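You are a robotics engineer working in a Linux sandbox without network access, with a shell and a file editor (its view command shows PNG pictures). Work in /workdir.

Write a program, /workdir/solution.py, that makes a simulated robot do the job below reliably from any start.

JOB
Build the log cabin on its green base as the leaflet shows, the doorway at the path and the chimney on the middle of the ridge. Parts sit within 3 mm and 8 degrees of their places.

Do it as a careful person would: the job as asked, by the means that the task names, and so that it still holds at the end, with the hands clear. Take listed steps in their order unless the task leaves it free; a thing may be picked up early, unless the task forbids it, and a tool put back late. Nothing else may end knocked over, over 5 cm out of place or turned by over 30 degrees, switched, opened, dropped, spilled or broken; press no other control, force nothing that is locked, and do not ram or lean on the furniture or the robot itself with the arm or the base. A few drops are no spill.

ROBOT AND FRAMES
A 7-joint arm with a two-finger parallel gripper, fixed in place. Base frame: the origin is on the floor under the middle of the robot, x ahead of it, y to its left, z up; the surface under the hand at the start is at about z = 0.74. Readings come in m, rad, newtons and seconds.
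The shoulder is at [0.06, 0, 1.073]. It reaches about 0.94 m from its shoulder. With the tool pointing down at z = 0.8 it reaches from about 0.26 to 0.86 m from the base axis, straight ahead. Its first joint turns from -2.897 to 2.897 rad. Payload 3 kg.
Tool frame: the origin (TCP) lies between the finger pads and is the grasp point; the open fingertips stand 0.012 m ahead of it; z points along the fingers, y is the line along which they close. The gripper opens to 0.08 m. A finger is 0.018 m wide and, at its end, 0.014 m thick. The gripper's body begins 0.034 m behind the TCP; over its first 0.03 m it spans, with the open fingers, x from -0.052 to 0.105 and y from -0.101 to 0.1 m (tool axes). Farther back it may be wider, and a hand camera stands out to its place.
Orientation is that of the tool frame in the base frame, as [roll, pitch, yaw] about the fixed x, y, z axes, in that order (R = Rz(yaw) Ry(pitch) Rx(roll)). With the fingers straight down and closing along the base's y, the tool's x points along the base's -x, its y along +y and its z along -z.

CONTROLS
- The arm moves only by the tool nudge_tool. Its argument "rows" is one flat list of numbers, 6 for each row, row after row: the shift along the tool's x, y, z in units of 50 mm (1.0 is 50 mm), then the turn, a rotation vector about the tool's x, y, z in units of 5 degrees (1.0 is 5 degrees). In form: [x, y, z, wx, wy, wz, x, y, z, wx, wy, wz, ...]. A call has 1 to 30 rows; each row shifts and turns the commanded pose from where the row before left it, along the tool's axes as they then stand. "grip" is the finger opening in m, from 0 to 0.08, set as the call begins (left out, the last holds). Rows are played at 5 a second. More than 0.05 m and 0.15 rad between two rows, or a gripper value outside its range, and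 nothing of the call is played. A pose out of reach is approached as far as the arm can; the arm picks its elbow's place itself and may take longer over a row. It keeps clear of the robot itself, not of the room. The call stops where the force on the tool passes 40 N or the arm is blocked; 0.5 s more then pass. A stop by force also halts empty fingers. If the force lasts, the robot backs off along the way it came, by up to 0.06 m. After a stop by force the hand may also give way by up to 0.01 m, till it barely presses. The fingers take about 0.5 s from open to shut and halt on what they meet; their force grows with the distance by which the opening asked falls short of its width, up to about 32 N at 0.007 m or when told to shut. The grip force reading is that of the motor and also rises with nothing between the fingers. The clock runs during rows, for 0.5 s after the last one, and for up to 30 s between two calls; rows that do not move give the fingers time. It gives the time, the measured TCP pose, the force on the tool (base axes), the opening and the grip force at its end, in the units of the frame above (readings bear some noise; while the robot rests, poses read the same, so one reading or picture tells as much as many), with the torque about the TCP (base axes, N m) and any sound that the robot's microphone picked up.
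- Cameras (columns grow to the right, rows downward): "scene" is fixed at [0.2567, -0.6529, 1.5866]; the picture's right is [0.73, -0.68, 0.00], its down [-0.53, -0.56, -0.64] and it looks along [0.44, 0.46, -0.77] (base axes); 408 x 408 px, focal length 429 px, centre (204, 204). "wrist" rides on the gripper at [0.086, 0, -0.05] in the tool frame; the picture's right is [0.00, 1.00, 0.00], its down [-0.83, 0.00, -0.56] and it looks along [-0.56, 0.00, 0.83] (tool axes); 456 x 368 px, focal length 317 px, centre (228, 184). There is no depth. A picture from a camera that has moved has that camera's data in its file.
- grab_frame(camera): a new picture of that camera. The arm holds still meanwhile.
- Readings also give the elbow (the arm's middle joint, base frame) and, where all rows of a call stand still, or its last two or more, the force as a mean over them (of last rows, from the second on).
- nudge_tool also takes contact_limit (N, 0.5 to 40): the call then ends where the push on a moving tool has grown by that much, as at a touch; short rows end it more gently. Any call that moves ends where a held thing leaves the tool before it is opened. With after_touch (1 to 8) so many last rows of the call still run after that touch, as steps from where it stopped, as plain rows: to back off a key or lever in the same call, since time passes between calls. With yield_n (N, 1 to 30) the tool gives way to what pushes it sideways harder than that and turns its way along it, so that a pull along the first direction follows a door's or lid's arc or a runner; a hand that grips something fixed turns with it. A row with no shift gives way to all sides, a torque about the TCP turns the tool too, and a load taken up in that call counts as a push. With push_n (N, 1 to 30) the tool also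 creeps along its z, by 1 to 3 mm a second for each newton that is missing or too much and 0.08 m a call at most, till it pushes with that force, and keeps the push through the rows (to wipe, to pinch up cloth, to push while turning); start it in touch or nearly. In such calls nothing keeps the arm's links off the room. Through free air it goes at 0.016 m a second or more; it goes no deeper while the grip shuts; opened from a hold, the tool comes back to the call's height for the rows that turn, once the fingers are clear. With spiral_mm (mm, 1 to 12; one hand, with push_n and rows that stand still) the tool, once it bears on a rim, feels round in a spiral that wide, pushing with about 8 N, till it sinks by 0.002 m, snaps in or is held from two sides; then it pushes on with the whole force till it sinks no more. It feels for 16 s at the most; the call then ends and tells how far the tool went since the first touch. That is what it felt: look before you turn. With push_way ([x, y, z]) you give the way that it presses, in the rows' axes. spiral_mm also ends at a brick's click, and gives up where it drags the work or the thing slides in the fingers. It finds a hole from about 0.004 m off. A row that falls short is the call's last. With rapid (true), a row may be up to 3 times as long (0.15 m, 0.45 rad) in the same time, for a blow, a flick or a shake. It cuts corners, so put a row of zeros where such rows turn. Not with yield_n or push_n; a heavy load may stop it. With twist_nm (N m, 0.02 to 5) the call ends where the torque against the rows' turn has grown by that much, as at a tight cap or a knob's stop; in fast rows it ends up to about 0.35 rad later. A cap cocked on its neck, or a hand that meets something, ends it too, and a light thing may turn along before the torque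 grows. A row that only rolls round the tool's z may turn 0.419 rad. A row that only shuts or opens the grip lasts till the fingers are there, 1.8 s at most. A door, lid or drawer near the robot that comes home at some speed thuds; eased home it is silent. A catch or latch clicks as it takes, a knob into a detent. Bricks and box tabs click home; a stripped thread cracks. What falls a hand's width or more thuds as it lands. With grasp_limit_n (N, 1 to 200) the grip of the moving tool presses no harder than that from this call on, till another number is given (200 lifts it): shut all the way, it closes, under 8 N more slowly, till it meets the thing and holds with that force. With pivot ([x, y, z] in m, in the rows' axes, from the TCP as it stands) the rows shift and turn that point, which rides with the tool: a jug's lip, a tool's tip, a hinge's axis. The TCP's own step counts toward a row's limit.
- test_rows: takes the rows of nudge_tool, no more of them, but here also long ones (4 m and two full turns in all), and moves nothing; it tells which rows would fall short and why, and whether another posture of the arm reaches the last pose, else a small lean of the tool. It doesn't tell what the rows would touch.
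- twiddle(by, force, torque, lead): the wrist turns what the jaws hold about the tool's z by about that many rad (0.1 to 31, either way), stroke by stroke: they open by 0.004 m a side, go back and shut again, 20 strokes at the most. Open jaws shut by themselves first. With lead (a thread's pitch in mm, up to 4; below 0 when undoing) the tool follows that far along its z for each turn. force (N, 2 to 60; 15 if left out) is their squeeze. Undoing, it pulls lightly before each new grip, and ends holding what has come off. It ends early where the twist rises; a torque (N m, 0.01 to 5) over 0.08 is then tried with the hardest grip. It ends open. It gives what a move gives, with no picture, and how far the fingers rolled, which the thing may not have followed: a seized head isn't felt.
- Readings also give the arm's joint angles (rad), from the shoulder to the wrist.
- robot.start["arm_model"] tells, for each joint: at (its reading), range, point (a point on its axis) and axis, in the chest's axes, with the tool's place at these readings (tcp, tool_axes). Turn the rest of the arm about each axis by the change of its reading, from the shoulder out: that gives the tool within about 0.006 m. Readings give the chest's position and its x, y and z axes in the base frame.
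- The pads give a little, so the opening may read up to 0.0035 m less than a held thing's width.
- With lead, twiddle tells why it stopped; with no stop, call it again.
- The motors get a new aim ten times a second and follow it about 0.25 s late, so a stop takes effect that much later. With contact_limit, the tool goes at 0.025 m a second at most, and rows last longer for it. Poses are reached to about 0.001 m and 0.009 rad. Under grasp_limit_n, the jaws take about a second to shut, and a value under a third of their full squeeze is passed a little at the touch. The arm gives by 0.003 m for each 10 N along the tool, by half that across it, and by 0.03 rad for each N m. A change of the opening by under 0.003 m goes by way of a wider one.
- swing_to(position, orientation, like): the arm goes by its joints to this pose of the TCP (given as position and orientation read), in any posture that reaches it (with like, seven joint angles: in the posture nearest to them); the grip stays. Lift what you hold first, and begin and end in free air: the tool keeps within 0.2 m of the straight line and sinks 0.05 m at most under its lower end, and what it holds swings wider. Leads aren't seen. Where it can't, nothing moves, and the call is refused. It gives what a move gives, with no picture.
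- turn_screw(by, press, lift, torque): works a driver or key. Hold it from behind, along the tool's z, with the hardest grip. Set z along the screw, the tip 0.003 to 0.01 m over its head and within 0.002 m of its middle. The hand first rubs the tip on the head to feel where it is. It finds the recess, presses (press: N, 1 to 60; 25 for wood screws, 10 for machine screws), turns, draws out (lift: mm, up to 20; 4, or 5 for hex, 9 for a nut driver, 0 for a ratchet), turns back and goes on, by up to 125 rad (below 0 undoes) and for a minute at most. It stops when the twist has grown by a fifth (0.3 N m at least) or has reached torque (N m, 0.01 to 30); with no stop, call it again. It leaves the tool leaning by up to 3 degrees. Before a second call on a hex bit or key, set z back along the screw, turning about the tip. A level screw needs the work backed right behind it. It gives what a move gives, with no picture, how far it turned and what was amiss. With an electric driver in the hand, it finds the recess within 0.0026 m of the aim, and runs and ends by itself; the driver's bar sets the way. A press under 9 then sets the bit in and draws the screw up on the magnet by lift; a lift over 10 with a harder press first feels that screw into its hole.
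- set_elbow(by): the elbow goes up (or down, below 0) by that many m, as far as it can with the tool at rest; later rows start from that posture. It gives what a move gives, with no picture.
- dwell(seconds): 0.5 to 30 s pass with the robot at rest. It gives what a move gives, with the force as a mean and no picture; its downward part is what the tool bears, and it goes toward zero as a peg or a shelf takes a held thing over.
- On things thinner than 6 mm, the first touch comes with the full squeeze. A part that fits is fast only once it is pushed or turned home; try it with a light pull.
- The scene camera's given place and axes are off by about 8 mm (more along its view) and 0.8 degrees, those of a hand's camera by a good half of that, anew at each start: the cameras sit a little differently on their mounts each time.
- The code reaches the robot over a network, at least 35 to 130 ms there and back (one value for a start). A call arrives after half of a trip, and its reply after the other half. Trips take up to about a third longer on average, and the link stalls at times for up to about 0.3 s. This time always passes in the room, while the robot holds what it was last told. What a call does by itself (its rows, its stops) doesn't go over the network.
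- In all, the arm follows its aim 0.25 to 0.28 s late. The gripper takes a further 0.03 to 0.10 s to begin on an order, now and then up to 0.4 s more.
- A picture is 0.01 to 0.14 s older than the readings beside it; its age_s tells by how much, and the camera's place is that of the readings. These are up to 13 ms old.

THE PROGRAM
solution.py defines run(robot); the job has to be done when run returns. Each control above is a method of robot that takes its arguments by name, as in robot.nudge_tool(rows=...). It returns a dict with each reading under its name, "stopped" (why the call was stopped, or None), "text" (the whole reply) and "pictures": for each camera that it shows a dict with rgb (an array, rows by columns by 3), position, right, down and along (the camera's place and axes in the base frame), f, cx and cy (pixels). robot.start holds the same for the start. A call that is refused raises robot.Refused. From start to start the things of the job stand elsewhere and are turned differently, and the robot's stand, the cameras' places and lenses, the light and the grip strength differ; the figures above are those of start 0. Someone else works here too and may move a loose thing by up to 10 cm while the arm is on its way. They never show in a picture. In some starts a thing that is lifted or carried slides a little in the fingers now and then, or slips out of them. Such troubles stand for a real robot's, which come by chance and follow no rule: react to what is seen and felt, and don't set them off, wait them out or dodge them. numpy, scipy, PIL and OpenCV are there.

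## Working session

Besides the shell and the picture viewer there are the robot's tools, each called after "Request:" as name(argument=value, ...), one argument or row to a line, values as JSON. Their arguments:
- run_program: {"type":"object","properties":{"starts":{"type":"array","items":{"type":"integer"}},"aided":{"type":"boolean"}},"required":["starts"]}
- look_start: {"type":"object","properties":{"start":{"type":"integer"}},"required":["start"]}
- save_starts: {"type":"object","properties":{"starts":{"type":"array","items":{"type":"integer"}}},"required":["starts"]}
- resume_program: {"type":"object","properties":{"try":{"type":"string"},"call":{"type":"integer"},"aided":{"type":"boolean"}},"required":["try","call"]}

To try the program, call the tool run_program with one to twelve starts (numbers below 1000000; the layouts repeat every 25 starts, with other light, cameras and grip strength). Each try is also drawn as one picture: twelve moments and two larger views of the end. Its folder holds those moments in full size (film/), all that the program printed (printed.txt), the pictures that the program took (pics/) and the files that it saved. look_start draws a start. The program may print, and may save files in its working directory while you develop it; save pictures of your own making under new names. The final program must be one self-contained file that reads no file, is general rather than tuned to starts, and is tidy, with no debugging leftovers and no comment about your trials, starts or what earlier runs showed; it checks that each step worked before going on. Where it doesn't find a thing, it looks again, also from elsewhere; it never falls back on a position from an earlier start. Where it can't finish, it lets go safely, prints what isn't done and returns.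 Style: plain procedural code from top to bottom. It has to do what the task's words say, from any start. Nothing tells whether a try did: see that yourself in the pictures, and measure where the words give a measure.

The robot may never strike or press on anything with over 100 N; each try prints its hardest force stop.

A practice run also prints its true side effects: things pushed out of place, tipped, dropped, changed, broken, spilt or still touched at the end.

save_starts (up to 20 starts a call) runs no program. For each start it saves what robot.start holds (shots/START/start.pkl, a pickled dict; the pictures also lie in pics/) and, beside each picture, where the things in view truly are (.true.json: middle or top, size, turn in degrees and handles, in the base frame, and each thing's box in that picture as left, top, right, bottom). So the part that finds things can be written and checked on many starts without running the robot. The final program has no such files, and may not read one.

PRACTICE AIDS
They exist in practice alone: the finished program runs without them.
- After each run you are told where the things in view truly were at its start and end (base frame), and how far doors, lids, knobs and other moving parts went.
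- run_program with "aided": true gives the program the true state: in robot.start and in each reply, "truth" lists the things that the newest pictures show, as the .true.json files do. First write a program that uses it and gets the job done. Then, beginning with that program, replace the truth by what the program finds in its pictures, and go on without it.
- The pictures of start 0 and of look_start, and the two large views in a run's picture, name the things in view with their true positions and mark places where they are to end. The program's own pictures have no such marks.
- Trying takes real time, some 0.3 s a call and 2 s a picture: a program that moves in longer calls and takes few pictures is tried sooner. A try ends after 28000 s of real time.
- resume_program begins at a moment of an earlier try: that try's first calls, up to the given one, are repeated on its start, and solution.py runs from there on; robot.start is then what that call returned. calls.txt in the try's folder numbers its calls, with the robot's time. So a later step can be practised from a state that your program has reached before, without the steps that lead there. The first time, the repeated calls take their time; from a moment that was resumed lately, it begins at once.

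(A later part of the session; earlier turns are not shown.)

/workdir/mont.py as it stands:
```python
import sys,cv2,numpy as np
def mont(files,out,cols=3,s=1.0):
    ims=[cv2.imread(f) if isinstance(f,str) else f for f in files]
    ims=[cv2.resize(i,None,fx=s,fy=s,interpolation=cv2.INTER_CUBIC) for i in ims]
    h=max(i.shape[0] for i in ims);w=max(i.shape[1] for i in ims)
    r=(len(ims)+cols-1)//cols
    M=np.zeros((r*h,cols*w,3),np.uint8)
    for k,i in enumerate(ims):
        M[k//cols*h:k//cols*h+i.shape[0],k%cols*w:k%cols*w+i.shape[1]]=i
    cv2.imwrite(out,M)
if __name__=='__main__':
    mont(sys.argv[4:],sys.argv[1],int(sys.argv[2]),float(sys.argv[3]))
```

```bash
cd /workdir; for s in 25 31 34 37 38 39 40 42 43 45; do echo "== $s"; ./lg.sh 021_start$s | cut -c1-330; done
```

```text
== 25
cal [0. 0. 0. 0. 0. 0. 0.85 0.87 0.78 0.8 0.83 0.78] chim 0.117 [489.8 -470.4 761.4] 0.85 0 survey
found 19 mount [-3.6 -0.7 4. -0.1 0.1 -0.2] [709.1 -36.1 763.8]
1d t105 (699,119): c5=89 c6=79 h7=67 S3.6 h8=62 S3.2 h9=62 S4.1 h10=64 S1.6 k11=79
2e t156 (602,-229): c12=83 c13=87 h14=75 S4.0 h15=83 S0.1 k16=83
3s t193 (693,263): c17=86 c18=85 h19=75 S2.9 h20=74 S4.3 h21=76 S-0.2 k22=76
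7e t341 (647,-229): c35=85 c36=88 h37=68 S2.8 h38=73 S3.7 h39=72 S3.9 h40=74 S0.1 k41=70
10e t460 (500,-202): c50=80 c51=68 c52=79 h53=69 S0.2 k54=73
11e t498 (692,-228): c55=91 c56=91 h57=74 S0.2 k58=75 k59=71
13s t577 (858,252): c64=88 blocked [-0.2 -1.1 -5.8 -0. 0.1 0.1] [-0.1, 0.7, -0.2] stopped in row 8: the force on the tool ?65 ?66
14g t629 (737,-228): c71=93 c72=92 SHORT [-0.1 0.9 -0.3 1.5 0.3 0.8 -2.1] [737.2 -229.4 806.8] [0.6 1.9] t axes: [[1.0, 0.0, 0.0], [0.0, 1.0, 0.0], [0.0, 0.0, 1.0]] stopped in row 1: the held thing left the tool; the commanded pose is  DROPPED 643.7 [738.2 -230.2 830.9] 0.0003 k73=70 k74=73 ?75 ?76 seen gable [736.2 -225.6 770.7
14g t661 (736,-225): c77=93 c78=93 h79=91 S4.5 h80=93 S0.7 k81=91
END 849.0 side 0.38 [-0.7 -3.2 -0.4] 0.4 | side 0.40 [-3.4 -16.8 -0.2] 12.4 | gabl 0.69 [-0.1 0.2 0.1] 0.3 | gabl 0.70 [0. 0. 0.2] 0.2 | roof 0.76 [0. -0.4 -0.] 0.2 | roof 0.78 [0.1 0.2 0.2] 0.2 | chim 0.79 [-0.2 0. 0.1] 0.3
== 31
cal [0. 0. 0.01 0.45 0.44 0.24 0.81 0.8 0.2 0.01 0.08 0.12]
cal [0. 0. 0. 0. 0. 0. 0.86 0.86 0.8 0.86 0.83 0.76] chim 0.176 [1026.3 -341.8 753.6] 0.52 chim 0.104 [1078.1 -591.3 762.2] 0.13 chim 0.084 [869.7 -342.5 763.] 0.47 chim 0.069 [537.7 -328.1 771.2] 0.82 0 survey
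found 19 mount [0.7 0.1 1.6 0.7 0.2 -0.4] [613.5 -44.1 764.8]
0d t90 (629,118): c1=53 c2=63 h3=64 S3.5 h4=9(9/0) S3.8 h5=18 S-0.1 k6=63
1d t153 (492,144): c7=41 ?8 ?9
1d t166 (492,144): c10=42 ?11 ?12
1d t181 (492,144): c13=44 ?14 ?15
2e t233 (517,-233): c20=64 c21=63 c22=66 h23=75 S0.1 k24=78
4s t301 (436,244): c29=74 c30=79 h31=51 S3.0 h32=50 S-1.1 k33=74
5d t337 (707,132)*: c34=59 c35=43 c36=59 aside h37=48 h38=63 S0.6
5d t366 (768,146): c39=76 c40=47 c41=79 h42=51 S-0.7 k43=65
6d t401 (458,206): c44=60 c45=44 c46=54 h47=50 S-0.9 k48=67
7e t436 (602,-228): c49=84 c50=85 h51=73 S-0.3 k52=76 k53=72
8s t474 (714,313): c54=84 c55=89 SHORT [-0. 1. 0.5 1.4 -0.6 0.9 -0.8] [713.2 294.6 795.7] [0.6 1.1] 0.0, 0.0003], [0.0, 1.0, 0.0001], [-0.0003, -0.0001, 1.0]] stopped in row 2: the held thing left the tool; the commanded pose is now  DROPPED 492.5 [711.5 294.2 817.3] 0.0 k56=69 ?57 ?58 seen side log [714.4 311.1 759.4] 0.78
8s t504 (573,284): c59=80 c60=88 h61=63(3/0) S-0.8 k62=76
11e t602 (692,-228): c71=79 c72=90 h73=66 S-0.2 k74=74 k75=70
13s t676 (624,294): c80=80 c81=85 SHORT [-0.1 0.5 0.4 2. -0.3 0.7 -0.7] [629.8 215.6 850.8] [0.52 0.91] 4, 0.0002], [0.0004, 1.0, 0.0007], [-0.0002, -0.0007, 1.0]] stopped in row 8: the held thing left the tool; the commanded pose is  DROPPED 693.3 [629. 217.8 874.9] 0.0 k82=71 k83=69 ?84 ?85 seen side log [626.2 269.3 759.2] 0.
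13s t712 (626,269): c86=87 c87=87 SHORT [-0.3 0.4 0.5 2.1 -0.3 0.6 -0.2] [621. 95. 853.] [0.48 0.42] 0001], [0.0001, 1.0, 0.0], [0.0001, 0.0, 1.0]] heard: thud stopped in row 14: the held thing left the tool; the commanded pose is now DROPPED 729.3 [620.4 95.3 878.1] 0.0001 k88=70 ?89 ?90 seen side log [637.7 194.4 759.2] 0.8
13s t741 (637,194): c91=86 c92=87 h93=65 S2.7 h94=63 S3.1 h95=59 S4.7 h96=64 S0.1 k97=71
15g t823 (802,-218)*: c102=90 blocked [0.6 -0.3 -24.2 0.2 0. 0.1] [0.7, -1.6, 12.5] ?103 ?104
15g t843 (802,-218)*: c105=83 aside h106=89(2/8) h107=93 S1.0
15g t884 (422,-455): c108=91 c109=74 h110=88 S2.6 h111=91 S2.7 h112=91 S6.3 h113=90 S5.0 h114=91 S4.9 h115=92 S1.6 k116=89
17r t982 (684,-512): c121=95 c122=89 SHORT [-0.5 0.5 -0. 1.8 0.3 0.8 -0.3] [660.4 -291.7 902.5] [0.57 0.08] -0.0002, 1.0, -0.0001], [0.0002, 0.0001, 1.0]] heard: thud stopped in row 12: the held thing left the tool; the commanded pose is DROPPED 1002.5 [657.9 -294.1 926.2] 0.0002 k123=87 ?124 ?125 seen roof panel [704.4 -471.1 7
END 1104.6 side 0.15 [-2.5 -3.6 -0.] 0.2 | side 0.00 [-1.1 -0.5 -0.] 0.3 | gabl 0.70 [-0.6 0.4 0.1] 0.5 | gabl 0.65 [0.3 0.3 -0.1] 0.8 | roof 0.74 [-0.2 -0.3 -0.] 0.5 | roof 0.70 [-2.2 0. 0.1] 0.5 | chim 0.65 [0.2 0.9 0.1] 0.9
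== 34
cal [0. 0. 0. 0. 0. 0. 0.84 0.86 0.86 0.83 0.82 0.76] chim 0.085 [418.7 -252.7 761.8] 0.79 0 survey
found 19 mount [-0.4 6. 8.6 0.1 -0.5 0.6] [679.8 -98.3 764.8]
0d t53 (703,69): c1=90 c2=86 h3=67 S3.5 h4=67 S3.4 h5=69 S3.5 h6=68 S4.6 h7=69 S4.4 h8=65 S4.9 h9=60 S4.2 h10=64 S0.1 k11=75
2e t156 (475,-257): c16=82 c17=85 h18=84 S2.9 h19=83 S3.5 h20=80 S3.6 h21=86 S4.3 h22=86 S4.2 h23=89 S3.7 h24=88 S3.5 h25=86 S1.6 k26=78
3s t234 (682,211): c27=88 c28=88 SHORT [0.2 0.7 0.1 1.8 -0.1 0.7 -1.3] [684.8 194. 800.6] [0.6 1.4] t axes: [[1.0, 0.0, 0.0], [0.0, 1.0, 0.0], [0.0, 0.0, 1.0]] stopped in row 2: the held thing left the tool; the commanded pose is now DROPPED 248.9 [682.6 192.9 821.6] 0.0 k29=80 ?30 ?31 seen side log [680.9 210.5 758.7] 0.82
3s t260 (727,215): c32=86 c33=89 h34=80(4/4) S-3.1 aside h35=78 h36=85 S-1.2 k37=85 ?38 ?39
3s t316 (547,199): c40=84 c41=85 h42=76 S3.5 h43=74 S-0.6 k44=82
6d t415 (462,79): c53=85 c54=76 h55=54 S3.5 h56=60 S0.1 k57=74
11e t562 (651,-293): c74=84 c75=86 h76=60 S-0.3 k77=72 k78=70
14g t672 (562,-475): c87=92 c88=91 SHORT [-0.5 0.7 -0.1 1.6 0.1 0.9 -2.2] [626. -396.1 877.8] [0.6 2.1] , -0.0004], [-0.0005, 1.0, -0.0005], [0.0004, 0.0005, 1.0]] stopped in row 8: the held thing left the tool; the commanded pose is n DROPPED 689.6 [622.1 -401.3 902.8] 0.0 k89=67 ?90 ?91 seen gable [556.5 -474.2 771.3] 0.88
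14g t702 (556,-474): c92=89 c93=92 h94=93 S9.5 h95=93 S-0.1 k96=91
16r t768 (711,-486): c101=86(3/0) c102=71(4/0) c103=87 SHORT [0.6 0.4 -0.7 2.2 -0.5 0.5 0.4] [656.6 -75.3 917.1] [0.47 0.01] -0.0002, 1.0, 0.0001], [0.0003, -0.0001, 1.0]] heard: thud stopped in row 17: the held thing left the tool; the commanded pose is  DROPPED 793.5 [656.5 -77.9 942.] 0.0002 k104=80 ?105 ?106 ?107 miss roof p
16r t888 (723,-303): c109=46 c110=31 c111=45 ?112 ?113
16r t910 (722,-302): c114=45 ?115 ?116
16r t924 (722,-302): c117=45 ?118 ?119
16r t938 (722,-302): c120=45 c121=30(2/0) c122=45 width 0.0001 [-0.8, 0.1, 0.0] [0. -0.34] [0. -0.34] ?123 ?124
16r t967 (722,-302): c125=43 ?126 ?127
16r t981 (722,-302): c128=43 ?129 ?130
16r t995 (722,-302): c131=43 ?132 ?133
16r t1010 (722,-302): c134=43 ?135 ?136
16r t1024 (722,-302): c137=43 ?138 ?139
16r t1038 (722,-302): c140=43 ?141 ?142
16r t1052 (722,-302): c143=43 ?144 ?145
16r t1066 (722,-302): c146=43 ?147 ?148
16r t1080 (722,-302): c149=43 ?150 ?151
16r t1094 (722,-302): c152=43 ?153 ?154
16r t1108 (722,-302): c155=43 ?156 ?157
16r t1122 (722,-302): c158=49 c159=28 c160=45 width 0.0 [0.1, 0.3, -1.2] [-0.06 0.27] [0.04 0.25] ?161 ?162
16r t1153 (722,-302): c163=45 ?164 ?165
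16r t1166 (722,-302): c166=46 blocked [-6.8 -3.4 -18.2 0.2 -0.1 0.2] [0.3, -0.7, -0.3] ?167 ?168
16r t1181 (722,-304): c169=55 c170=38 c171=54 width 0.0002 [-0.2, 0.7, -0.6] [0. -1.9] [-0. -3.1] ?172 ?173 gone roof panel [723.3 -303.7 769.3] 0.27 seen roof panel [723.7 -312.5 769.2] 0.62
16r t1207 (723,-312): c174=45 ?175 ?176
16r t1222 (723,-312): c177=45 c178=30(2/0) c179=45 ?180 ?181
16r t1241 (723,-312): c182=45 c183=30 c184=43 ?185 ?186
16r t1261 (723,-311): c187=45 c188=30 c189=45 width 0.0 [0.5, -0.2, 0.2] [-0.22 -0.41] [-0.22 -0.31] ?190 ?191
16r t1287 (723,-312): c192=43 ?193 ?194
16r t1301 (723,-312): c195=43 ?196 ?197
16r t1315 (723,-312): c198=42 ?199 ?200
16r t1329 (723,-312): c201=42 ?202 ?203
16r t1343 (723,-312): c204=42 ?205 ?206
16r t1357 (723,-312): c207=43 ?208 ?209
16r t1371 (723,-312): c210=42 ?211 ?212
16r t1385 (723,-312): c213=42 ?214 ?215
16r t1399 (723,-312): c216=43 ?217 ?218
16r t1413 (723,-312): c219=43 ?220 ?221
16r t1426 (723,-312): c222=42 ?223 ?224
16r t1441 (723,-312): c225=43 ?226 ?227
16r t1455 (723,-312): c228=43 ?229 ?230
16r t1469 (723,-312): c231=43 ?232 ?233
16r t1483 (723,-312): c234=43 ?235 ?236
16r t1497 (723,-312): c237=42 SHORT [-0.2 1. -0.5 0.9 0.4 1.6 -0.2] [705.8 -303.6 946.6] [0.7 0.03] -3.665] chest position: [-0.0001, 0.0001, 1.073] chest axes: [[1.0, 0.0, 0.0], [0.0, 1.0, 0.0], [0.0, 0.0, 1.0]] stops so far: 1,  ?238 ?239
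16r t1521 (723,-312): c240=44 ?241 ?242
16r t1534 (723,-312): c243=44 ?244 ?245
16r t1548 (723,-312): c246=46 c247=33 c248=45 width 0.0001 [0.0, -0.1, -0.1] [-0.1 -0.27] [-0.2 -0.25] ?249 ?250
16r t1576 (722,-312): c251=20 ?252 ?253
16r t1589 (722,-312): c254=21 ?255 ?256
16r t1602 (722,-312): c257=45(5/0) ?258 ?259
16r t1615 (722,-312): c260=20 ?261 ?262
16r t1628 (722,-312): c263=19 ?264 ?265
16r t1641 (722,-312): c266=44(6/0) ?267 ?268
16r t1655 (722,-312): c269=25 ?270 ?271
16r t1668 (722,-312): c272=44(3/0) ?273 ?274
16r t1682 (722,-312): c275=21 ?276 ?277
16r t1695 (722,-312): c278=20 ?279 ?280
16r t1708 (722,-312): c281=22 ?282 ?283
16r t1721 (722,-312): c284=21 ?285 ?286
16r t1733 (722,-312): c287=20 ?288 ?289
16r t1746 (722,-312): c290=21
END 1768.9 side 0.55 [-0.1 -1.6 -1.7] 1.4 | end 0.48 [-0.2 0.3 -0.4] 0.5 | end 0.41 [0.2 -0.3 -1.1] 0.9 | side 0.65 [0.2 -0. -0.3] 0.1 | side 0.61 [-0.5 0.4 -0.3] 0.4 | gabl 0.87 [0.8 -0.2 0.2] 0.4 | gabl 0.87 [0. -0.1 0.1] 0.3
== 37
cal [0. 0. 0. 0. 0. 0. 0.81 0.85 0.78 0.78 0.85 0.75] chim 0.133 [711.2 -53.9 762.8] 0.78 0 survey
found 19 mount [-0.2 -1. 6.6 -0.1 0.1 0.1] [626.2 426.6 764.7]
0d t55 (478,504): c1=87 c2=72 h3=57 S3.1 h4=55 S3.7 h5=52 S4.8 h6=56 S3.6 h7=66 S3.7 h8=56 S3.9 h9=60 S4.2 h10=57 S3.8 h11=62 S4.6 h12=56 S4.8 h13=51 S4.8 h14=55 S4.2 h15=60 S4.8 h16=62 S4.7 aside h17=66 h18=67 S-0.0 ?19 ?20
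8s t426 (257,524): c53=86 c54=85 h55=66 S0.3 k56=70 k57=65
11e t537 (757,292): c66=83 c67=90 h68=62 S-0.4 k69=63 k70=61
13s t606 (461,722)*: c75=71 aside h76=81(1/7) h77=84 S1.0
14g t666 (789,324): c82=91 c83=85(3/1) h84=89 S1.2 k85=81
15g t691 (821,356)*: c86=79 aside h87=80(1/8) h88=82 S-0.4
17r t775 (923,63)*: c97=86 blocked [-0.2 -0.7 -6. -0.1 -0.1 0.1] [-1.0, 0.1, 1.2] stopped in row 8: the force on the tool ?98 ?99
17r t794 (923,62)*: c100=86 blocked [-0.6 0.1 -5.6 0.2 -0.1 0.1] [-0.6, 1.1, 2.6] stopped in row 8: the force on the tool ?101 ?102
17r t810 (923,62)*: c103=88 blocked [-0.2 0.2 -9.3 0.2 -0.1 -0.] [-0.2, -0.7, 0.5] stopped in row 6: the force on the tool ?104 ?105
17r t825 (923,61)*: c106=81 aside h107=48(2/6) h108=69(5/4) S0.7
17r t853 (543,78): c109=92 c110=95 h111=83 S0.2 k112=74 k113=79
END 935.3 side 0.00 [-0.3 0.2 -0.] 0.3 | side 0.20 [-1.7 -8.1 -0.1] 6.5 | gabl 0.60 [0.5 -0.1 -0.2] 0.8 | gabl 0.41 [1.4 0.8 -0.3] 0.7 | roof 0.68 [0.9 1. 0.7] 0.7 | roof 0.68 [0.2 0.9 -0.4] 1.4 | chim 0.56 [0.3 1.1 0.1] 0.2
== 38
cal [0. 0. 0. 0. 0. 0. 0.82 0.87 0.81 0.78 0.8 0.77] chim 0.122 [564.1 133.6 762.8] 0.82 0 survey
found 19 mount [4.8 -2.5 3. 0.3 -0.3 -0.1] [489.4 580.5 765.]
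1d t105 (159,598): c5=76 c6=79 h7=26 aside h8=56 h9=82 S-0.4 k10=84 ?11 ?12
2e t183 (522,343): c17=86 c18=84 h19=76 S2.8 h20=82 S3.8 h21=81 S0.2 k22=85
3s t231 (127,542): c23=84 c24=91 h25=73 S2.7 h26=69 S0.6 k27=73
4s t272 (205,718): c28=83 c29=88 h30=69(4/4) S2.9 h31=73 S0.7 k32=75
7e t375 (586,406): c41=91 c42=88 h43=73 S3.2 h44=70 S0.1 k45=71 k46=68
12s t545 (300,813)*: c63=83 aside h64=88(1/7) h65=90 S0.1
12s t576 (86,595): c66=81 c67=88 SHORT [1.3 0.5 0. 2. -0. 0.7 -0.6] [218.2 596.1 854.3] [0.53 0.58] [0.0004, 1.0, 0.0001], [0.0008, -0.0001, 1.0]] heard: thud stopped in row 9: the held thing left the tool; the commanded pose is now  DROPPED 589.7 [214.6 597.2 879.9] 0.0 k68=66 k69=65 ?70 ?71 seen side log [88. 599.6 751.2] 0.86
13s t648 (345,829)*: c76=74 aside h77=75(9/15) h78=81 S-0.2
15g t752 (682,501)*: c87=88 blocked [0.2 -1.2 -24. 0.1 0.3 -0.3] [0.8, 0.0, 11.7] ?88 ?89
15g t772 (682,501)*: c90=80 blocked [0. 1.1 -24. -0.2 -0.1 0.2] [-1.0, 1.4, 10.3] ?91 ?92
15g t796 (682,500)*: c93=90 blocked [-0.9 -2.7 -21.1 0.6 0.3 -0.2] [-1.2, 0.0, 0.8] stopped in row 3: the force on the tool ?94 ?95
15g t816 (682,501)*: c96=89 blocked [1.3 -2.2 -22. 0.4 0. 0.2] [-0.2, -0.2, 0.7] stopped in row 3: the force on the tool ?97 ?98
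15g t835 (682,501)*: c99=91 blocked [-0.2 -2.5 -22.1 0.4 0. -0.3] [0.1, 0.4, -0.3] stopped in row 3: the force on the tool ?100 ?101
15g t855 (682,501)*: c102=83 blocked [1.1 -0.5 -22.8 0.1 0.1 0.] [-0.1, 1.1, 3.0] stopped in row 2: the force on the tool ?103 ?104
15g t873 (682,501)*: c105=89(3/0) blocked [-0.7 2.3 -22.1 -0.2 -0. 0.3] [-0.5, -0.7, -0.6] stopped in row 3: the force on the tool ?106 ?107
15g t895 (684,499)*: c108=86 blocked [0.8 2.3 -22.1 -0.5 -0.3 0.2] [0.4, 0.3, -0.3] stopped in row 3: the force on the tool ?109 ?110
15g t919 (684,499)*: c111=85 blocked [0.5 2.8 -23. -0.6 0. -0.2] [-0.8, -0.2, 2.4] stopped in row 3: the force on the tool ?112 ?113
15g t945 (684,499)*: c114=91 aside h115=83(3/8) h116=83 S1.6
16r t995 (693,337): c121=90 c122=94 h123=91(4/5) S-0.1 k124=83
17r t1031 (800,206)*: c125=91 aside h126=84(1/6) h127=84 S0.4
END 1143.5 side 0.30 [-0. -1.1 -0.1] 0.5 | side 0.28 [0.7 2.4 -0.4] 1.5 | gabl 0.69 [-1.1 -1. -0.1] 0.6 | gabl 0.74 [-0.2 -0.7 -0.3] 0.4 | roof 0.72 [0.4 -0.7 -0.3] 0.4 | roof 0.75 [0.4 -0.4 0.3] 0.5 | chim 0.83 [-0.1 -0.9 0.1] 0.7
== 39
cal [0. 0. 0. 0. 0. 0. 0.82 0.87 0.79 0.84 0.85 0.74] seen side log [592.7 259. 757.9] 0.63 chim 0.128 [521. -447. 755.5] 0.81 0 survey
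found 19 mount [-4. -4. -4.8 0.4 0. 0.7] [683.3 -34.8 764.5]
0d t54 (555,112): c1=83 c2=64 h3=61 S3.8 h4=60 S0.2 k5=69
1d t107 (665,122): c6=3(5/89) ?7 ?8 gone door log [665.4 122. 758.5] 0.0 seen door log [587.8 107.2 758.] 0.78
6d t263 (786,100)*: c29=83 c30=71 aside h31=81 h32=87 S0.9
6d t292 (453,-296): c33=64 c34=48 c35=62 h36=71 S4.0 h37=57 S0.4 k38=65
7e t331 (653,-246): c39=90 c40=89 h41=76 S-0.3 k42=68 k43=66
8s t364 (637,260): c44=82 c45=83 h46=65 S3.1 h47=68 S-0.0 k48=72
10e t440 (563,-250): c53=77 c54=69 c55=84 h56=43 S-2.2 k57=67
11e t472 (598,-252): c58=79 c59=86 h60=82 S3.2 h61=70 S1.7 k62=65
15g t598 (787,-239): c75=91 c76=83 h77=93 S5.6 h78=92 S0.2 k79=86 k80=76
18c t713 (521,-447) up-0.0,-1.0*: c89=86 c90=83 aside h91=80(1/6) h92=79 S1.6
18c t750 (495,-437): c93=93(3/0) c94=92 h95=72 S1.0 k96=85
END 790.8 side 0.40 [0.7 -2.5 -0.2] 0.1 | side 0.28 [-0.9 3. -0.9] 0.9 | gabl 0.66 [0.3 0.3 0.4] 0.2 | gabl 0.58 [0.6 0.7 -0.] 0.1 | roof 0.68 [0.1 0. 0.3] 0.3 | roof 0.68 [0. 0.6 -0.2] 0.4 | chim 0.55 [0.1 -1.2 0.1] 1.9
== 40
cal [0. 0. 0. 0. 0. 0. 0.85 0.84 0.79 0.8 0.81 0.75] chim 0.134 [420.3 -270.2 763.4] 0.85 0 survey
found 19 mount [2. -2.3 -5.1 -0.1 0.3 0.3] [552.3 -21.9 765.3]
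0d t65 (650,118): c1=78 c2=80 h3=71 S3.6 h4=61 S3.5 h5=63 S3.6 h6=64 S4.1 h7=56 S3.8 h8=59 S4.1 h9=63 S3.8 h10=53 S4.2 h11=56 S4.9 h12=63 S5.0 h13=43 S4.7 h14=67 S3.7 h15=56 S3.4 h16=53 S3.8 aside h17=55 h18=68 S-0.5 ?19 ?20
1d t244 (354,345): c25=68 c26=61 h27=70 S4.7 h28=65 S4.3 h29=66 S4.8 h30=61 S4.0 h31=64 S5.2 h32=67 S5.1 h33=69 S6.9 h34=69 S4.3 h35=64 S4.2 h36=64 S4.6 h37=64 S5.3 h38=71 S4.5 h39=64 S4.4 h40=59 S4.7 aside h41=71 h42=69 S-0.1 k43=64 ?44 ?45
1d t387 (355,344): c46=77 c47=57 h48=80 S4.0 h49=63 S5.2 h50=69 S4.2 h51=65 S4.0 h52=63 S3.6 h53=67 S3.9 h54=63 S4.1 h55=66 S4.6 h56=63 S5.0 h57=66 S4.5 h58=66 S4.9 h59=66 S4.2 h60=66 S6.0 h61=63 S5.0 aside h62=78 h63=63 S0.1 k64=76 ?65 ?66
1d t518 (355,344): c67=70 c68=53 h69=70 S3.1 h70=73 S4.1 h71=74 S4.0 h72=71 S4.4 h73=71 S4.2 h74=72 S5.0 h75=68 S4.9 h76=74 S5.8 h77=71 S4.6 h78=70 S4.6 h79=73 S0.6 k80=82
2e t616 (553,-229): c81=87 c82=88 h83=73 S3.9 h84=78 S-0.2 k85=82
6d t754 (678,174)*: c98=88 c99=77 aside h100=44(1/6) h101=43(10/24) S9.3
6d t775 (546,158): c102=19(3/8) ?103 ?104 gone door log [546.9 158.6 769.] 0.3 seen door log [549.2 174.7 758.7] 0.77
7e t820 (597,-229): c109=91 c110=90 h111=68 S3.6 h112=69 S4.5 h113=69 S4.5 h114=65 S3.5 h115=67 S4.3 h116=71 S4.8 h117=66 S-0.3 k118=74
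17r t1169 (626,-482): c155=88 c156=88 h157=90 S0.8 k158=76 k159=73
END 1263.6 side 0.31 [1.2 1.4 0.4] 0.4 | side 0.28 [0.2 3.8 -0.3] 0.2 | gabl 0.75 [-0.1 -0. -1.1] 0.6 | gabl 0.64 [-0.1 1.1 -0.9] 0.6 | roof 0.75 [-0.6 -0. -0.4] 0.2 | roof 0.75 [-0.6 -0.4 -0.2] 0.3 | chim 0.70 [0. 0.2 -0.4] 0.5
== 42
cal [0. 0. 0. 0. 0. 0. 0.81 0.88 0.79 0.78 0.84 0.72] chim 0.107 [1177.4 344.4 752.9] 0.18 chim 0.093 [680. 188.7 771.1] 0.72 0 survey
found 19 mount [4.2 -0.1 -8.6 0.3 -0.3 0.3] [544.1 495.8 764.1]
0d t55 (446,631): c1=84 c2=72 h3=41 S3.5 h4=55 S2.6 h5=57 S4.0 h6=69 S3.7 h7=68 S5.5 h8=69 S4.1 h9=68 S4.0 h10=72 S4.7 h11=71 S4.3 h12=72 S3.9 h13=73 S4.8 h14=73 S3.3 h15=73 S3.6 h16=73 S5.6 aside h17=69 h18=13 S-0.2 ?19 ?20
2e t257 (655,332): c29=78 c30=85 h31=81 S3.9 h32=86 S0.0 k33=69
5d t364 (104,504): c42=37 ?43 ?44
5d t379 (104,504): c45=31 ?46 ?47
5d t392 (104,504): c48=37 ?49 ?50
5d t406 (104,504): c51=37 ?52 ?53
5d t420 (104,504): c54=26 ?55 ?56
5d t434 (104,504): c57=26 ?58 ?59
5d t448 (104,504): c60=31 ?61 ?62
5d t462 (104,504): c63=23 ?64 ?65
5d t475 (104,504): c66=28 ?67 ?68
5d t489 (104,504): c69=28 ?70 ?71
5d t503 (104,504): c72=28 ?73 ?74
5d t517 (104,504): c75=28 ?76 ?77
5d t531 (104,504): c78=23 ?79 ?80
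5d t544 (104,504): c81=28 ?82 ?83
5d t558 (104,504): c84=31 ?85 ?86
5d t572 (104,504): SHORT [1.6 0.4 -0.1 2.4 0.1 0.4 -0.2] [100. 504.8 797.2] [0.42 0.17] tool's z of: [2.793, -4.189] chest position: [-0.0001, -0.0001, 1.0731] chest axes: [[1.0, 0.0, 0.0001], [0.0, 1.0, 0.0001], [-0.00 c87=76 c88=39 c89=78 h90=41 S-0.0 k91=63
6d t624 (525,656)*: c92=75 c93=39 c94=72 aside h95=49 h96=75 S1.0
7e t685 (589,241): c101=79 c102=57 c103=71 h104=67 S-0.1 k105=66 k106=61
8s t726 (252,602): c107=65(3/0) c108=74(2/0) h109=44 S4.0 h110=52(2/0) S-0.3 k111=71
10e t799 (589,315): c116=79 c117=78 h118=62 S3.6 h119=67 S-0.5 k120=61
11e t835 (686,363): c121=81 c122=81 h123=69 S-0.1 k124=63 k125=62
13s t907 (406,778)*: c130=65 aside h131=79(0/13) h132=84 S-0.1
16r t1029 (779,272): c145=86 c146=70 c147=82 h148=78 S-0.4 k149=79 k150=79
END 1164.6 side 0.27 [0.9 -2.4 -0.3] 0.2 | side 0.30 [-0.1 -0. 0.4] 0.5 | gabl 0.61 [1. -0.1 0.5] 0.5 | gabl 0.52 [1.3 -0.2 0.2] 0.2 | roof 0.67 [0.8 0.6 0.6] 0.5 | roof 0.69 [1.4 1.3 -0.6] 0.6 | chim 0.70 [0.6 0.3 0.3] 1.0
== 43
cal [0. 0. 0. 0.01 0. 0. 0.84 0.86 0.82 0.82 0.83 0.77] chim 0.078 [1094.6 502.3 761.1] 0.48 chim 0.057 [493. 788.8 755.6] 0.52 chim 0.04 [786.7 22. 761.5] 0.58 chim 0.038 [561.6 594. 765.5] 0.17 chim 0.037 [992.7 572.7 761.1] 0.0 chim 0.029 [-77.8 505.1 761.] 0.28 0 survey chim 0.065 [787.3 21.9 761.] 0.65 chim 0.056 [-43.4 460
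found 18 mount [2.6 -1.4 0.5 -0.1 -0.1 0.2] [576.1 454.9 763.6]
0d t113 (492,597): c1=88 c2=61 h3=67 S3.0 h4=63 S4.7 h5=64 S3.9 h6=72 S3.9 h7=71 S1.0 k8=81
2e t226 (722,327): c13=84 c14=91 h15=81 S2.5 h16=88 S-0.5 k17=84
6d t357 (527,663)*: c30=87 aside h31=76(1/9) h32=79 S-0.9
11e t554 (658,264): c53=72 c54=61 c55=69 h56=78 S3.0 h57=70 S3.2 h58=71 S-0.8 k59=68 k60=61
13s t672 (433,751)*: c65=84 aside h66=80(0/15) h67=83 S-0.6
16r t800 (815,237): c80=91 c81=84 h82=87 S-0.5 k83=86 k84=84
17r t846 (912,97)*: c85=67 aside h86=31(4/7) h87=37(4/7) S-0.4
17r t878 (620,30): c88=88(4/3)
17r t882 (625,27): c89=88 c90=95 h91=92 S0.1 k92=86 chim 0.119 [1106.4 499.1 754.3] 0.57 chim 0.083 [783.7 26.6 764.8] 0.85 ?93 ?94
END 1015.0 side 0.22 [-0.8 -3.3 -0.3] 1.5 | side 0.36 [-2.5 -14.4 0.1] 11.3 | gabl 0.67 [1.1 0.1 0.5] 0.1 | gabl 0.65 [1.1 0.2 0.3] 0.3 | roof 0.77 [0.8 0.6 0.5] 0.4 | roof 0.75 [0.9 1.3 -0.4] 0.2 | chim 0.76 [0.3 0.4 0.3] 1.1
== 45
cal [0. 0. 0. 0. 0. 0. 0.83 0.87 0.78 0.85 0.79 0.75] chim 0.094 [494.1 -414.4 762.1] 0.86 0 survey
found 19 mount [-1.2 -3.1 -12.4 0. -0.7 -0.1] [671.2 -32.8 764.]
1d t100 (767,149): c5=74 c6=70(2/3) h7=43 S5.6 h8=37 S1.4 k9=72
2e t132 (692,-229): c10=80 c11=61 c12=76 h13=74 S3.5 h14=87 S5.2 h15=87 S0.3 k16=69
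3s t180 (683,276): c17=79 c18=85 h19=74 S4.1 h20=75(5/4) S4.1 h21=72 S0.2 k22=77
4s t222 (728,275): c23=76 c24=83 h25=74(4/5) S3.0 h26=76 S0.7 k27=73
6d t288 (716,81) up-0.0,-1.0*: c32=76 c33=77 aside h34=73 h35=38 S-0.5
6d t323 (390,-335): c36=81(2/15)
6d t340 (390,-332): c37=63 c38=41 c39=62 h40=41 S4.5 h41=37 S0.1 k42=70
8s t412 (638,278): c47=81 c48=77 h49=66 S0.0 k50=76 k51=75
9s t449 (480,254): c52=75 c53=63 c54=75 h55=63(4/5) S0.5 k56=70
10e t487 (648,-229): c57=76 c58=67 c59=78 h60=61 S-0.5 k61=70
11e t518 (558,-229): c62=80 c63=59 c64=79 h65=77 S-0.2 k66=72 k67=67
12s t557 (593,280): c68=69(4/0)
12s t568 (593,284): c69=74 c70=74(3/0) c71=80(3/0) h72=62 S-0.6 k73=74
13s t604 (773,273): c74=78 c75=70 SHORT [0.1 0.9 0.4 1.3 -0.3 1. -0.9] [768.7 231.6 850.9] [0.7 1.1] 2, -0.0001], [0.0002, 1.0, 0.0003], [0.0001, -0.0003, 1.0]] stopped in row 7: the held thing left the tool; the commanded pose is now DROPPED 622.1 [767.7 234.8 874.6] 0.0001 k76=72 k77=69 ?78 ?79 seen side log [774.9 265. 758.] 
13s t641 (774,265): c80=83 c81=80 SHORT [-0.2 0.6 0.3 1.9 -0.3 0.7 -0.1] [687.4 55.2 852.8] [0.54 0.24]], [0.0002, 1.0, 0.0003], [0.0, -0.0003, 1.0]] heard: thud stopped in row 15: the held thing left the tool; the commanded pose is n DROPPED 660.5 [686.2 56.7 877.] 0.0 k82=70 k83=68 ?84 ?85 seen side log [748.4 149.5 758.] 0.73
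15g t747 (767,-194): c94=91 c95=91 h96=92(2/1) S6.7 h97=90 S1.8 k98=84
16r t782 (694,-359): c99=90 c100=72 h101=85 S0.5 k102=81 k103=81
17r t824 (643,-502)*: c104=88 aside h105=74(1/15) h106=81 S0.1
END 933.6 side 0.32 [0.2 -2.7 -0.8] 0.3 | side 0.16 [-2.2 -0.8 0.3] 2.7 | gabl 0.70 [-0.5 -1.6 -0.1] 0.6 | gabl 0.66 [-0.1 -1.2 -0.2] 0.5 | roof 0.73 [0.1 -0.3 0.1] 0.5 | roof 0.71 [0.1 0. 0.4] 0.3 | chim 0.80 [-0.1 -0.1 0.2] 0.3
```

View /workdir/runs/021_start34/film.png

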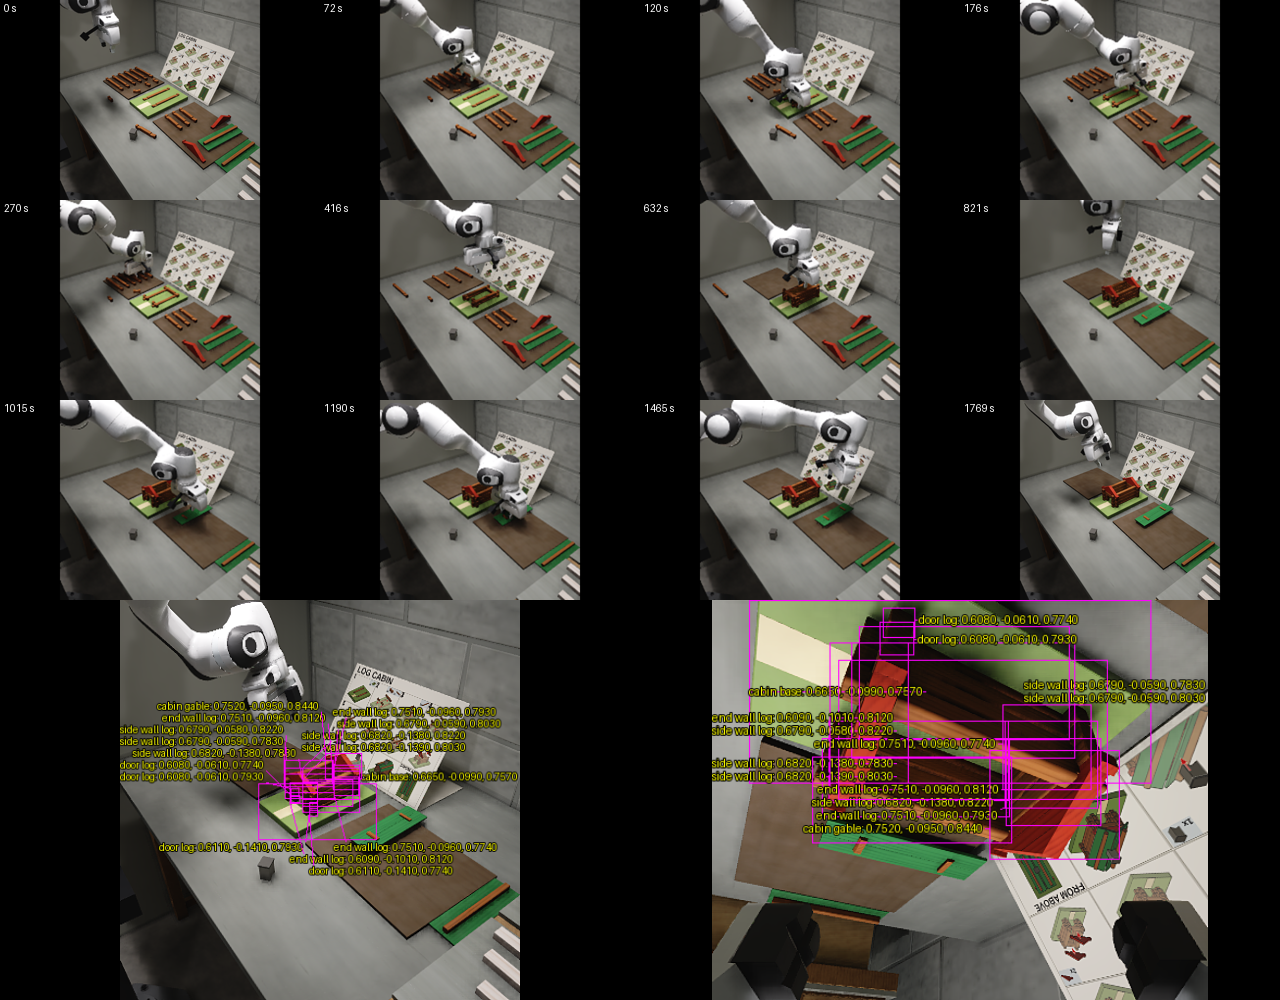

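```bash
cd /workdir; cat sv.py; for s in 40 34 37 42; do echo == $s; grep -E "^[0-9]|seat|hold|centred" runs/021_start$s/log.txt | awk '/^2 /{exit} {print}' | sed -E 's/ +/ /g' | cut -c1-75 | grep -E "^[0-9]|seat|centred" | awk '/seat/{printf "%s %s %s/%s; ",$2,$3,$4,$7; next}{print ""; print}' ; done
```

```text
# sv.py cols scale run:i,j,k run:i ...
import sys
from off import *
ims=[]
for a in sys.argv[3:]:
    r,idx=a.split(':');D=dbg(r)
    ims+=[show(D[int(i)],1,r[-4:]+' '+i) for i in idx.split(',')]
mont(ims,'/workdir/tmp/a.png',int(sys.argv[1]),float(sys.argv[2]))
== 40

0 door log t 65.7 from [650.9 118.9 759.7] [0. 0.01 1.] grasp [0. 0. 6.] [0
[0.2 -0.7 3.6/-0.1]; [0.1 0.5 3.5/0.4]; [0. 0.5 3.6/-0.1]; [0. -0.3 4.1/-0.1]; [-0.3 -0.1 3.8/-0.1]; [-0.2 0.5 4.1/0.4]; [0.3 0.1 3.8/-0.1]; [0. 0.7 4.2/-0.1]; [-0.5 0.1 4.9/-0.]; [0.6 0.5 5./-0.1]; [-0.7 -0.1 4.7/-0.]; [0.4 -0.5 3.7/-0.]; [-0.6 0.3 3.4/-0.]; [0.2 0.5 3.8/-0.]; [-0.13 0.2 -0.46/0.15]; 
0 door log t 213.9 from [527.1 118.7 759.7] [0. -0. 1.] grasp [0. 0. 6.] [0
[-0.15 0.04 0.24/-0.02]; 
~ centred [-0.15 0.04 -0.3 0.11 -0.04 -0.02]

1 door log t 244.5 from [354.9 345. 750.4] [-0. 0. 1.] grasp [0. 0. 6.] [0.
[-0.1 0.3 4.7/-0.]; [0.4 0.7 4.3/-0.]; [-0.3 -0.3 4.8/-0.]; [0.2 0.2 4./-0.]; [-0.4 -0.2 5.2/-0.]; [-0.2 -0.3 5.1/0.]; [0.5 0.1 6.9/0.]; [0.1 0.1 4.3/-0.1]; [-0. 0.3 4.2/-0.1]; [-0.5 0.5 4.6/-0.]; [-0.7 0.9 5.3/-0.]; [0.2 0.6 4.5/-0.]; [-0. 0.7 4.4/0.1]; [0.2 0.1 4.7/-0.]; [-0.62 -0.65 -0.14/0.11]; 
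1 door log t 387.9 from [355.7 344.5 750.7] [-0. 0. 1.] grasp [0. 0. 6.] [0
[0. -0. 4./0.3]; [-0.3 0.6 5.2/-0.2]; [-0.2 0.1 4.2/-0.1]; [-0.7 -0.1 4./0.4]; [-0.9 0.4 3.6/-0.1]; [-0.8 0.3 3.9/0.1]; [-0.3 0.6 4.1/-0.1]; [-1. -1. 4.6/0.4]; [-0. -0.2 5./-0.1]; [0.1 -0. 4.5/-0.1]; [-0.5 0. 4.9/-0.1]; [0.6 0.1 4.2/0.4]; [0.4 -0.7 6./-0.1]; [0.2 0.2 5./-0.1]; [-0.19 -0.73 0.15/0.22]; 
1 door log t 518.6 from [355.8 344.9 751.] [-0. -0. 1.] grasp [0. 0. 6.] [0
[0.3 -0.8 3.1/-0.1]; [-0.2 -0.2 4.1/-0.1]; [-0.3 0. 4./-0.1]; [0.1 1.1 4.4/-0.1]; [-0.1 0.1 4.2/-0.1]; [0.3 0.1 5./-0.]; [-0.3 -0.1 4.9/-0.]; [-0. 0.1 5.8/0.1]; [0.6 -0.2 4.6/0.1]; [0.4 0.8 4.6/0.1]; [0.81 0.21 0.57/-0.1]; 
~ centred [0.41 -0.09 -0.1 0.11 0.05 -0.1]
== 34

0 door log t 53.6 from [703.9 69. 759.1] [0.01 0.01 1.] grasp [0. 0. 6.] [0
[-0.1 0.6 3.5/0.1]; [-0. 0.2 3.4/0.1]; [-0.9 -0.7 3.5/0.1]; [-0.1 -0.5 4.6/0.2]; [-0.1 0.1 4.4/-0.3]; [0.5 0.7 4.9/0.1]; [-0.8 -0.4 4.2/0.2]; [0.67 -0.76 0.05/-0.1]; 
~ centred [0.18 0.09 -0.3 -0.19 -0.01 -0.04]

1 door log t 125.7 from [765.6 74.9 759.6] [-0. 0.01 1.] grasp [0. 0. 6.] [
[0.41 -0.01 -0.19/-0.19]; 
~ centred [0.41 -0.01 -0.3 0.11 -0.21 -0.19]
== 37

0 door log t 55.9 from [478.8 504.7 759.3] [-0. 0.01 1.] grasp [0. 0. 6.] [
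[-0.2 0.2 3.1/-0.2]; [-0.4 -0.1 3.7/0.4]; [0. 0.1 4.8/0.4]; [-0.2 -0.2 3.6/0.1]; [0.4 0.2 3.7/0.1]; [-0.6 -0.3 3.9/0.1]; [0.2 0.1 4.2/0.]; [0.7 -0. 3.8/-0.]; [0.5 0.6 4.6/0.1]; [0.1 -0.2 4.8/0.1]; [0.3 0.5 4.8/0.1]; [-0.5 -0.4 4.2/0.]; [0.5 0.7 4.8/0.1]; [-0.5 -0.5 4.7/-0.1]; [0.71 0.14 -0.02/0.18]; 
0 door log t 188.0 from [546.1 540.2 759.1] [0. 0.02 1.] grasp [0. 0. 6.] [
[0.49 -0.15 0.56/-0.02]; 
~ centred [0.49 -0.15 -0.3 0.16 0.04 -0.02]

1 door log t 217.0 from [355. 304.7 750.7] [0. -0. 1.] grasp [0. 0. 6.] [0.
[-0.6 0.02 0.8/-0.19]; 
~ centred [-0.6 0.02 -0.3 -0.47 -0.15 -0.19]
== 42

0 door log t 55.0 from [446.8 631.8 758.9] [0. 0.01 1.] grasp [0. 0. 6.] [0
[0.1 0.8 3.5/0.1]; [0.5 0.8 2.6/0.1]; [0.1 -0.1 4./0.1]; [0.3 0.2 3.7/-0.4]; [0.3 0.2 5.5/0.1]; [-0. -0.5 4.1/0.1]; [0.4 0.5 4./-0.4]; [-0.6 0.1 4.7/0.1]; [0.6 0.3 4.3/-0.1]; [-0.9 0. 3.9/-0.2]; [0.3 0.7 4.8/0.3]; [-0.7 0.9 3.3/-0.2]; [0.8 0.2 3.6/-0.1]; [-0.1 0.6 5.6/0.3]; [-0.32 0.35 -0.2/-0.02]; 
0 door log t 193.7 from [384.8 532.5 758.9] [-0. 0.01 1.] grasp [0. 0. 6.] 
[-0.58 -0.1 -0.2/-0.1]; 
~ centred [-0.58 -0.1 -0.3 -0.06 -0.09 -0.1]

1 door log t 224.5 from [229.4 493.1 749.7] [0. 0.01 1.] grasp [0. 0. 6.] [
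[-0.38 -0.51 -0.05/-0.38]; 
~ centred [-0.38 -0.51 -0.3 -0.25 -0.32 -0.38]
```

```bash
cd /workdir; python3 sv.py 3 1.0 021_start40:3,9,23,27,78,79; grep -E "hold" runs/021_start40/log.txt | head -60 | awk '{printf "%s:%s,%s,%s,%s; ",$1,$3,$4,$5,$6}'; cat off.py
```

```text
3:[-0.,-0.,0.4,0.2; 4:[-0.1,-0.,0.2,-0.2; 5:[0.1,-0.,-0.,-0.; 6:[0.,-0.,-0.2,-0.3; 7:[0.1,-0.,0.2,-0.2; 8:[0.,-0.,0.4,-0.1; 9:[0.1,-0.,-0.2,-0.2; 10:[-0.1,-0.,-0.1,-0.1; 11:[0.,-0.,0.7,-0.2; 12:[-0.1,0.,-0.4,-0.2; 13:[-0.,-0.,-0.3,-0.1; 14:[0.1,-0.,-0.3,0.1; 15:[-0.,-0.,0.3,-0.2; 16:[0.,-0.,-0.,-0.1; 17:[-0.1,-0.,-0.5,0.4; 18:[0.1,-0.1,-0.,0.4; 23:[-0.,-0.,0.3,0.1; 27:[0.2,0.,0.7,0.; 28:[-0.1,0.,0.2,0.2; 29:[0.1,0.,-0.3,0.1; 30:[-0.2,0.,-0.1,-0.; 31:[-0.1,0.,0.2,-0.; 32:[0.3,0.,0.1,0.1; 33:[-0.1,0.,0.1,0.1; 34:[-0.1,0.,-0.5,0.1; 35:[-0.1,0.,0.5,-0.; 36:[0.1,0.,-0.2,0.; 37:[0.1,0.,-0.2,0.1; 38:[-0.2,0.1,0.2,0.1; 39:[0.2,0.,0.1,-0.1; 40:[0.2,0.,-0.4,0.1; 41:[0.,0.,0.4,-0.2; 42:[0.1,-0.,-0.4,0.1; 48:[-0.,0.1,1.,-0.1; 49:[0.,0.,0.1,0.1; 50:[0.1,0.,-0.3,0.2; 51:[0.,0.,0.1,0.; 52:[-0.1,0.,-0.4,0.1; 53:[-0.1,0.,0.,0.1; 54:[-0.,0.,0.4,0.; 55:[0.,0.,-0.2,-0.; 56:[0.2,0.,0.3,-0.1; 57:[-0.,0.,-0.4,0.1; 58:[-0.1,0.,0.1,0.; 59:[0.,0.,0.,0.1; 60:[-0.1,0.,0.9,-0.1; 61:[0.2,0.,-0.8,-0.; 62:[-0.,0.,-0.5,-0.2; 63:[0.,-0.,-0.1,0.3; 69:[-0.1,-0.,-0.2,0.3; 70:[0.2,0.,0.7,0.1; 71:[0.2,0.,-0.,0.2; 72:[-0.1,0.,-0.2,0.1; 73:[-0.1,0.,0.4,0.; 74:[0.,-0.,-0.4,0.1; 75:[-0.1,0.,-0.,0.1; 76:[0.1,0.,0.1,-0.1; 77:[-0.1,0.,0.1,-0.; 78:[-0.,0.,0.4,-0.1; 79:[0.1,0.,-0.3,-0.; import pickle,json,time,glob
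from core import *
from mont import mont
np.set_printoptions(precision=2,suppress=True,linewidth=170)
U=np.repeat([MM,DEG],3)
class Rb: pass
def bright(rgb,g=0.65): return (255*(rgb[:,:,::-1]/255.)**g).astype(np.uint8)
def fat(v,cast):
    v=dict(v);v['smooth']=cv2.GaussianBlur(v['rgb'].astype(np.float32),(0,0),0.6);v['maps']=colour_maps(v['rgb'],cast)
    v['light']=l=np.log(v['smooth'].mean(2)+15);v['slopes']=np.dstack([cv2.Sobel(l,-1,1,0),cv2.Sobel(l,-1,0,1)])/8;return v
def load(s,run='011'):
    d=pickle.load(open(f'runs/{run}_start{s}/data.pkl','rb'))
    r=Rb();r.start=d['start'];w=new_world(r);w['mount']=d['mount'];w['base']['pose']=d['base'];w['table']=d['base'][2,3]-.024
    return w,[fat(v,w['cast']) for v in d['cal']],[fat(v,w['cast']) for v in d['sur']]
def draw(v,things,s=2,hiders=()):
    im=cv2.resize(bright(v['rgb']),None,fx=s,fy=s,interpolation=cv2.INTER_CUBIC)
    for t in things:
        idx,px,n,rim=outline(t.get('shape') or SHAPES[t['kind']],t['pose'],v,hiders)
        for u,r in zip(px,rim): cv2.circle(im,tuple(np.round(((u+.5)*s-.5)*8).astype(int)),5,(255,255,0) if r else (255,0,255),-1,cv2.LINE_AA,3)
    return im
def truth(s):
    T={}
    for c in('scene','wrist'):
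        for x in json.load(open(f'shots/{s%25}/pics/000_{c}.true.json'))['things']: T[tuple(x['centre'])]=x
    return list(T.values())
STARTS=[2,4,5,7,8,15,16,19,21,24]
def dbg(run):
    D=[]
    with open(f'/workdir/runs/{run}/dbg.pkl' if run!='fake' else '/workdir/tmp/fake/dbg.pkl','rb') as f:
        while True:
            try: D.append(pickle.load(f))
            except EOFError: return D
def full(t): return dict({'moves':0,**t},shape=t.get('shape') or SHAPES[t['kind']])
def show(d,s=1,label=''):
    im=draw(d['view'],[d['part']] if d['part'] and d['tag']!='end' else [],s);cv2.putText(im,f"{label} {d['tag']}",(3,14),0,.5,(255,255,255),1);return im
def world_of(D,i):
    d=D[i];return dict(cast=d['cast'],mount=d['mount'],base=make_thing('base',d['base']),leaflet=make_thing('leaflet',d['leaflet']),built=[full(t) for t in d['built']],loose=[full(t) for t in d['loose']],boards=D[0]['boards'],shoulder=d['shoulder'],lens=d['lens'],table=d['table'],tool=None,aim=None,workbench=make_thing('workbench',d.get('workbench')),held=None,hold=d.get('hold'),failed=[],doubt=None)
```

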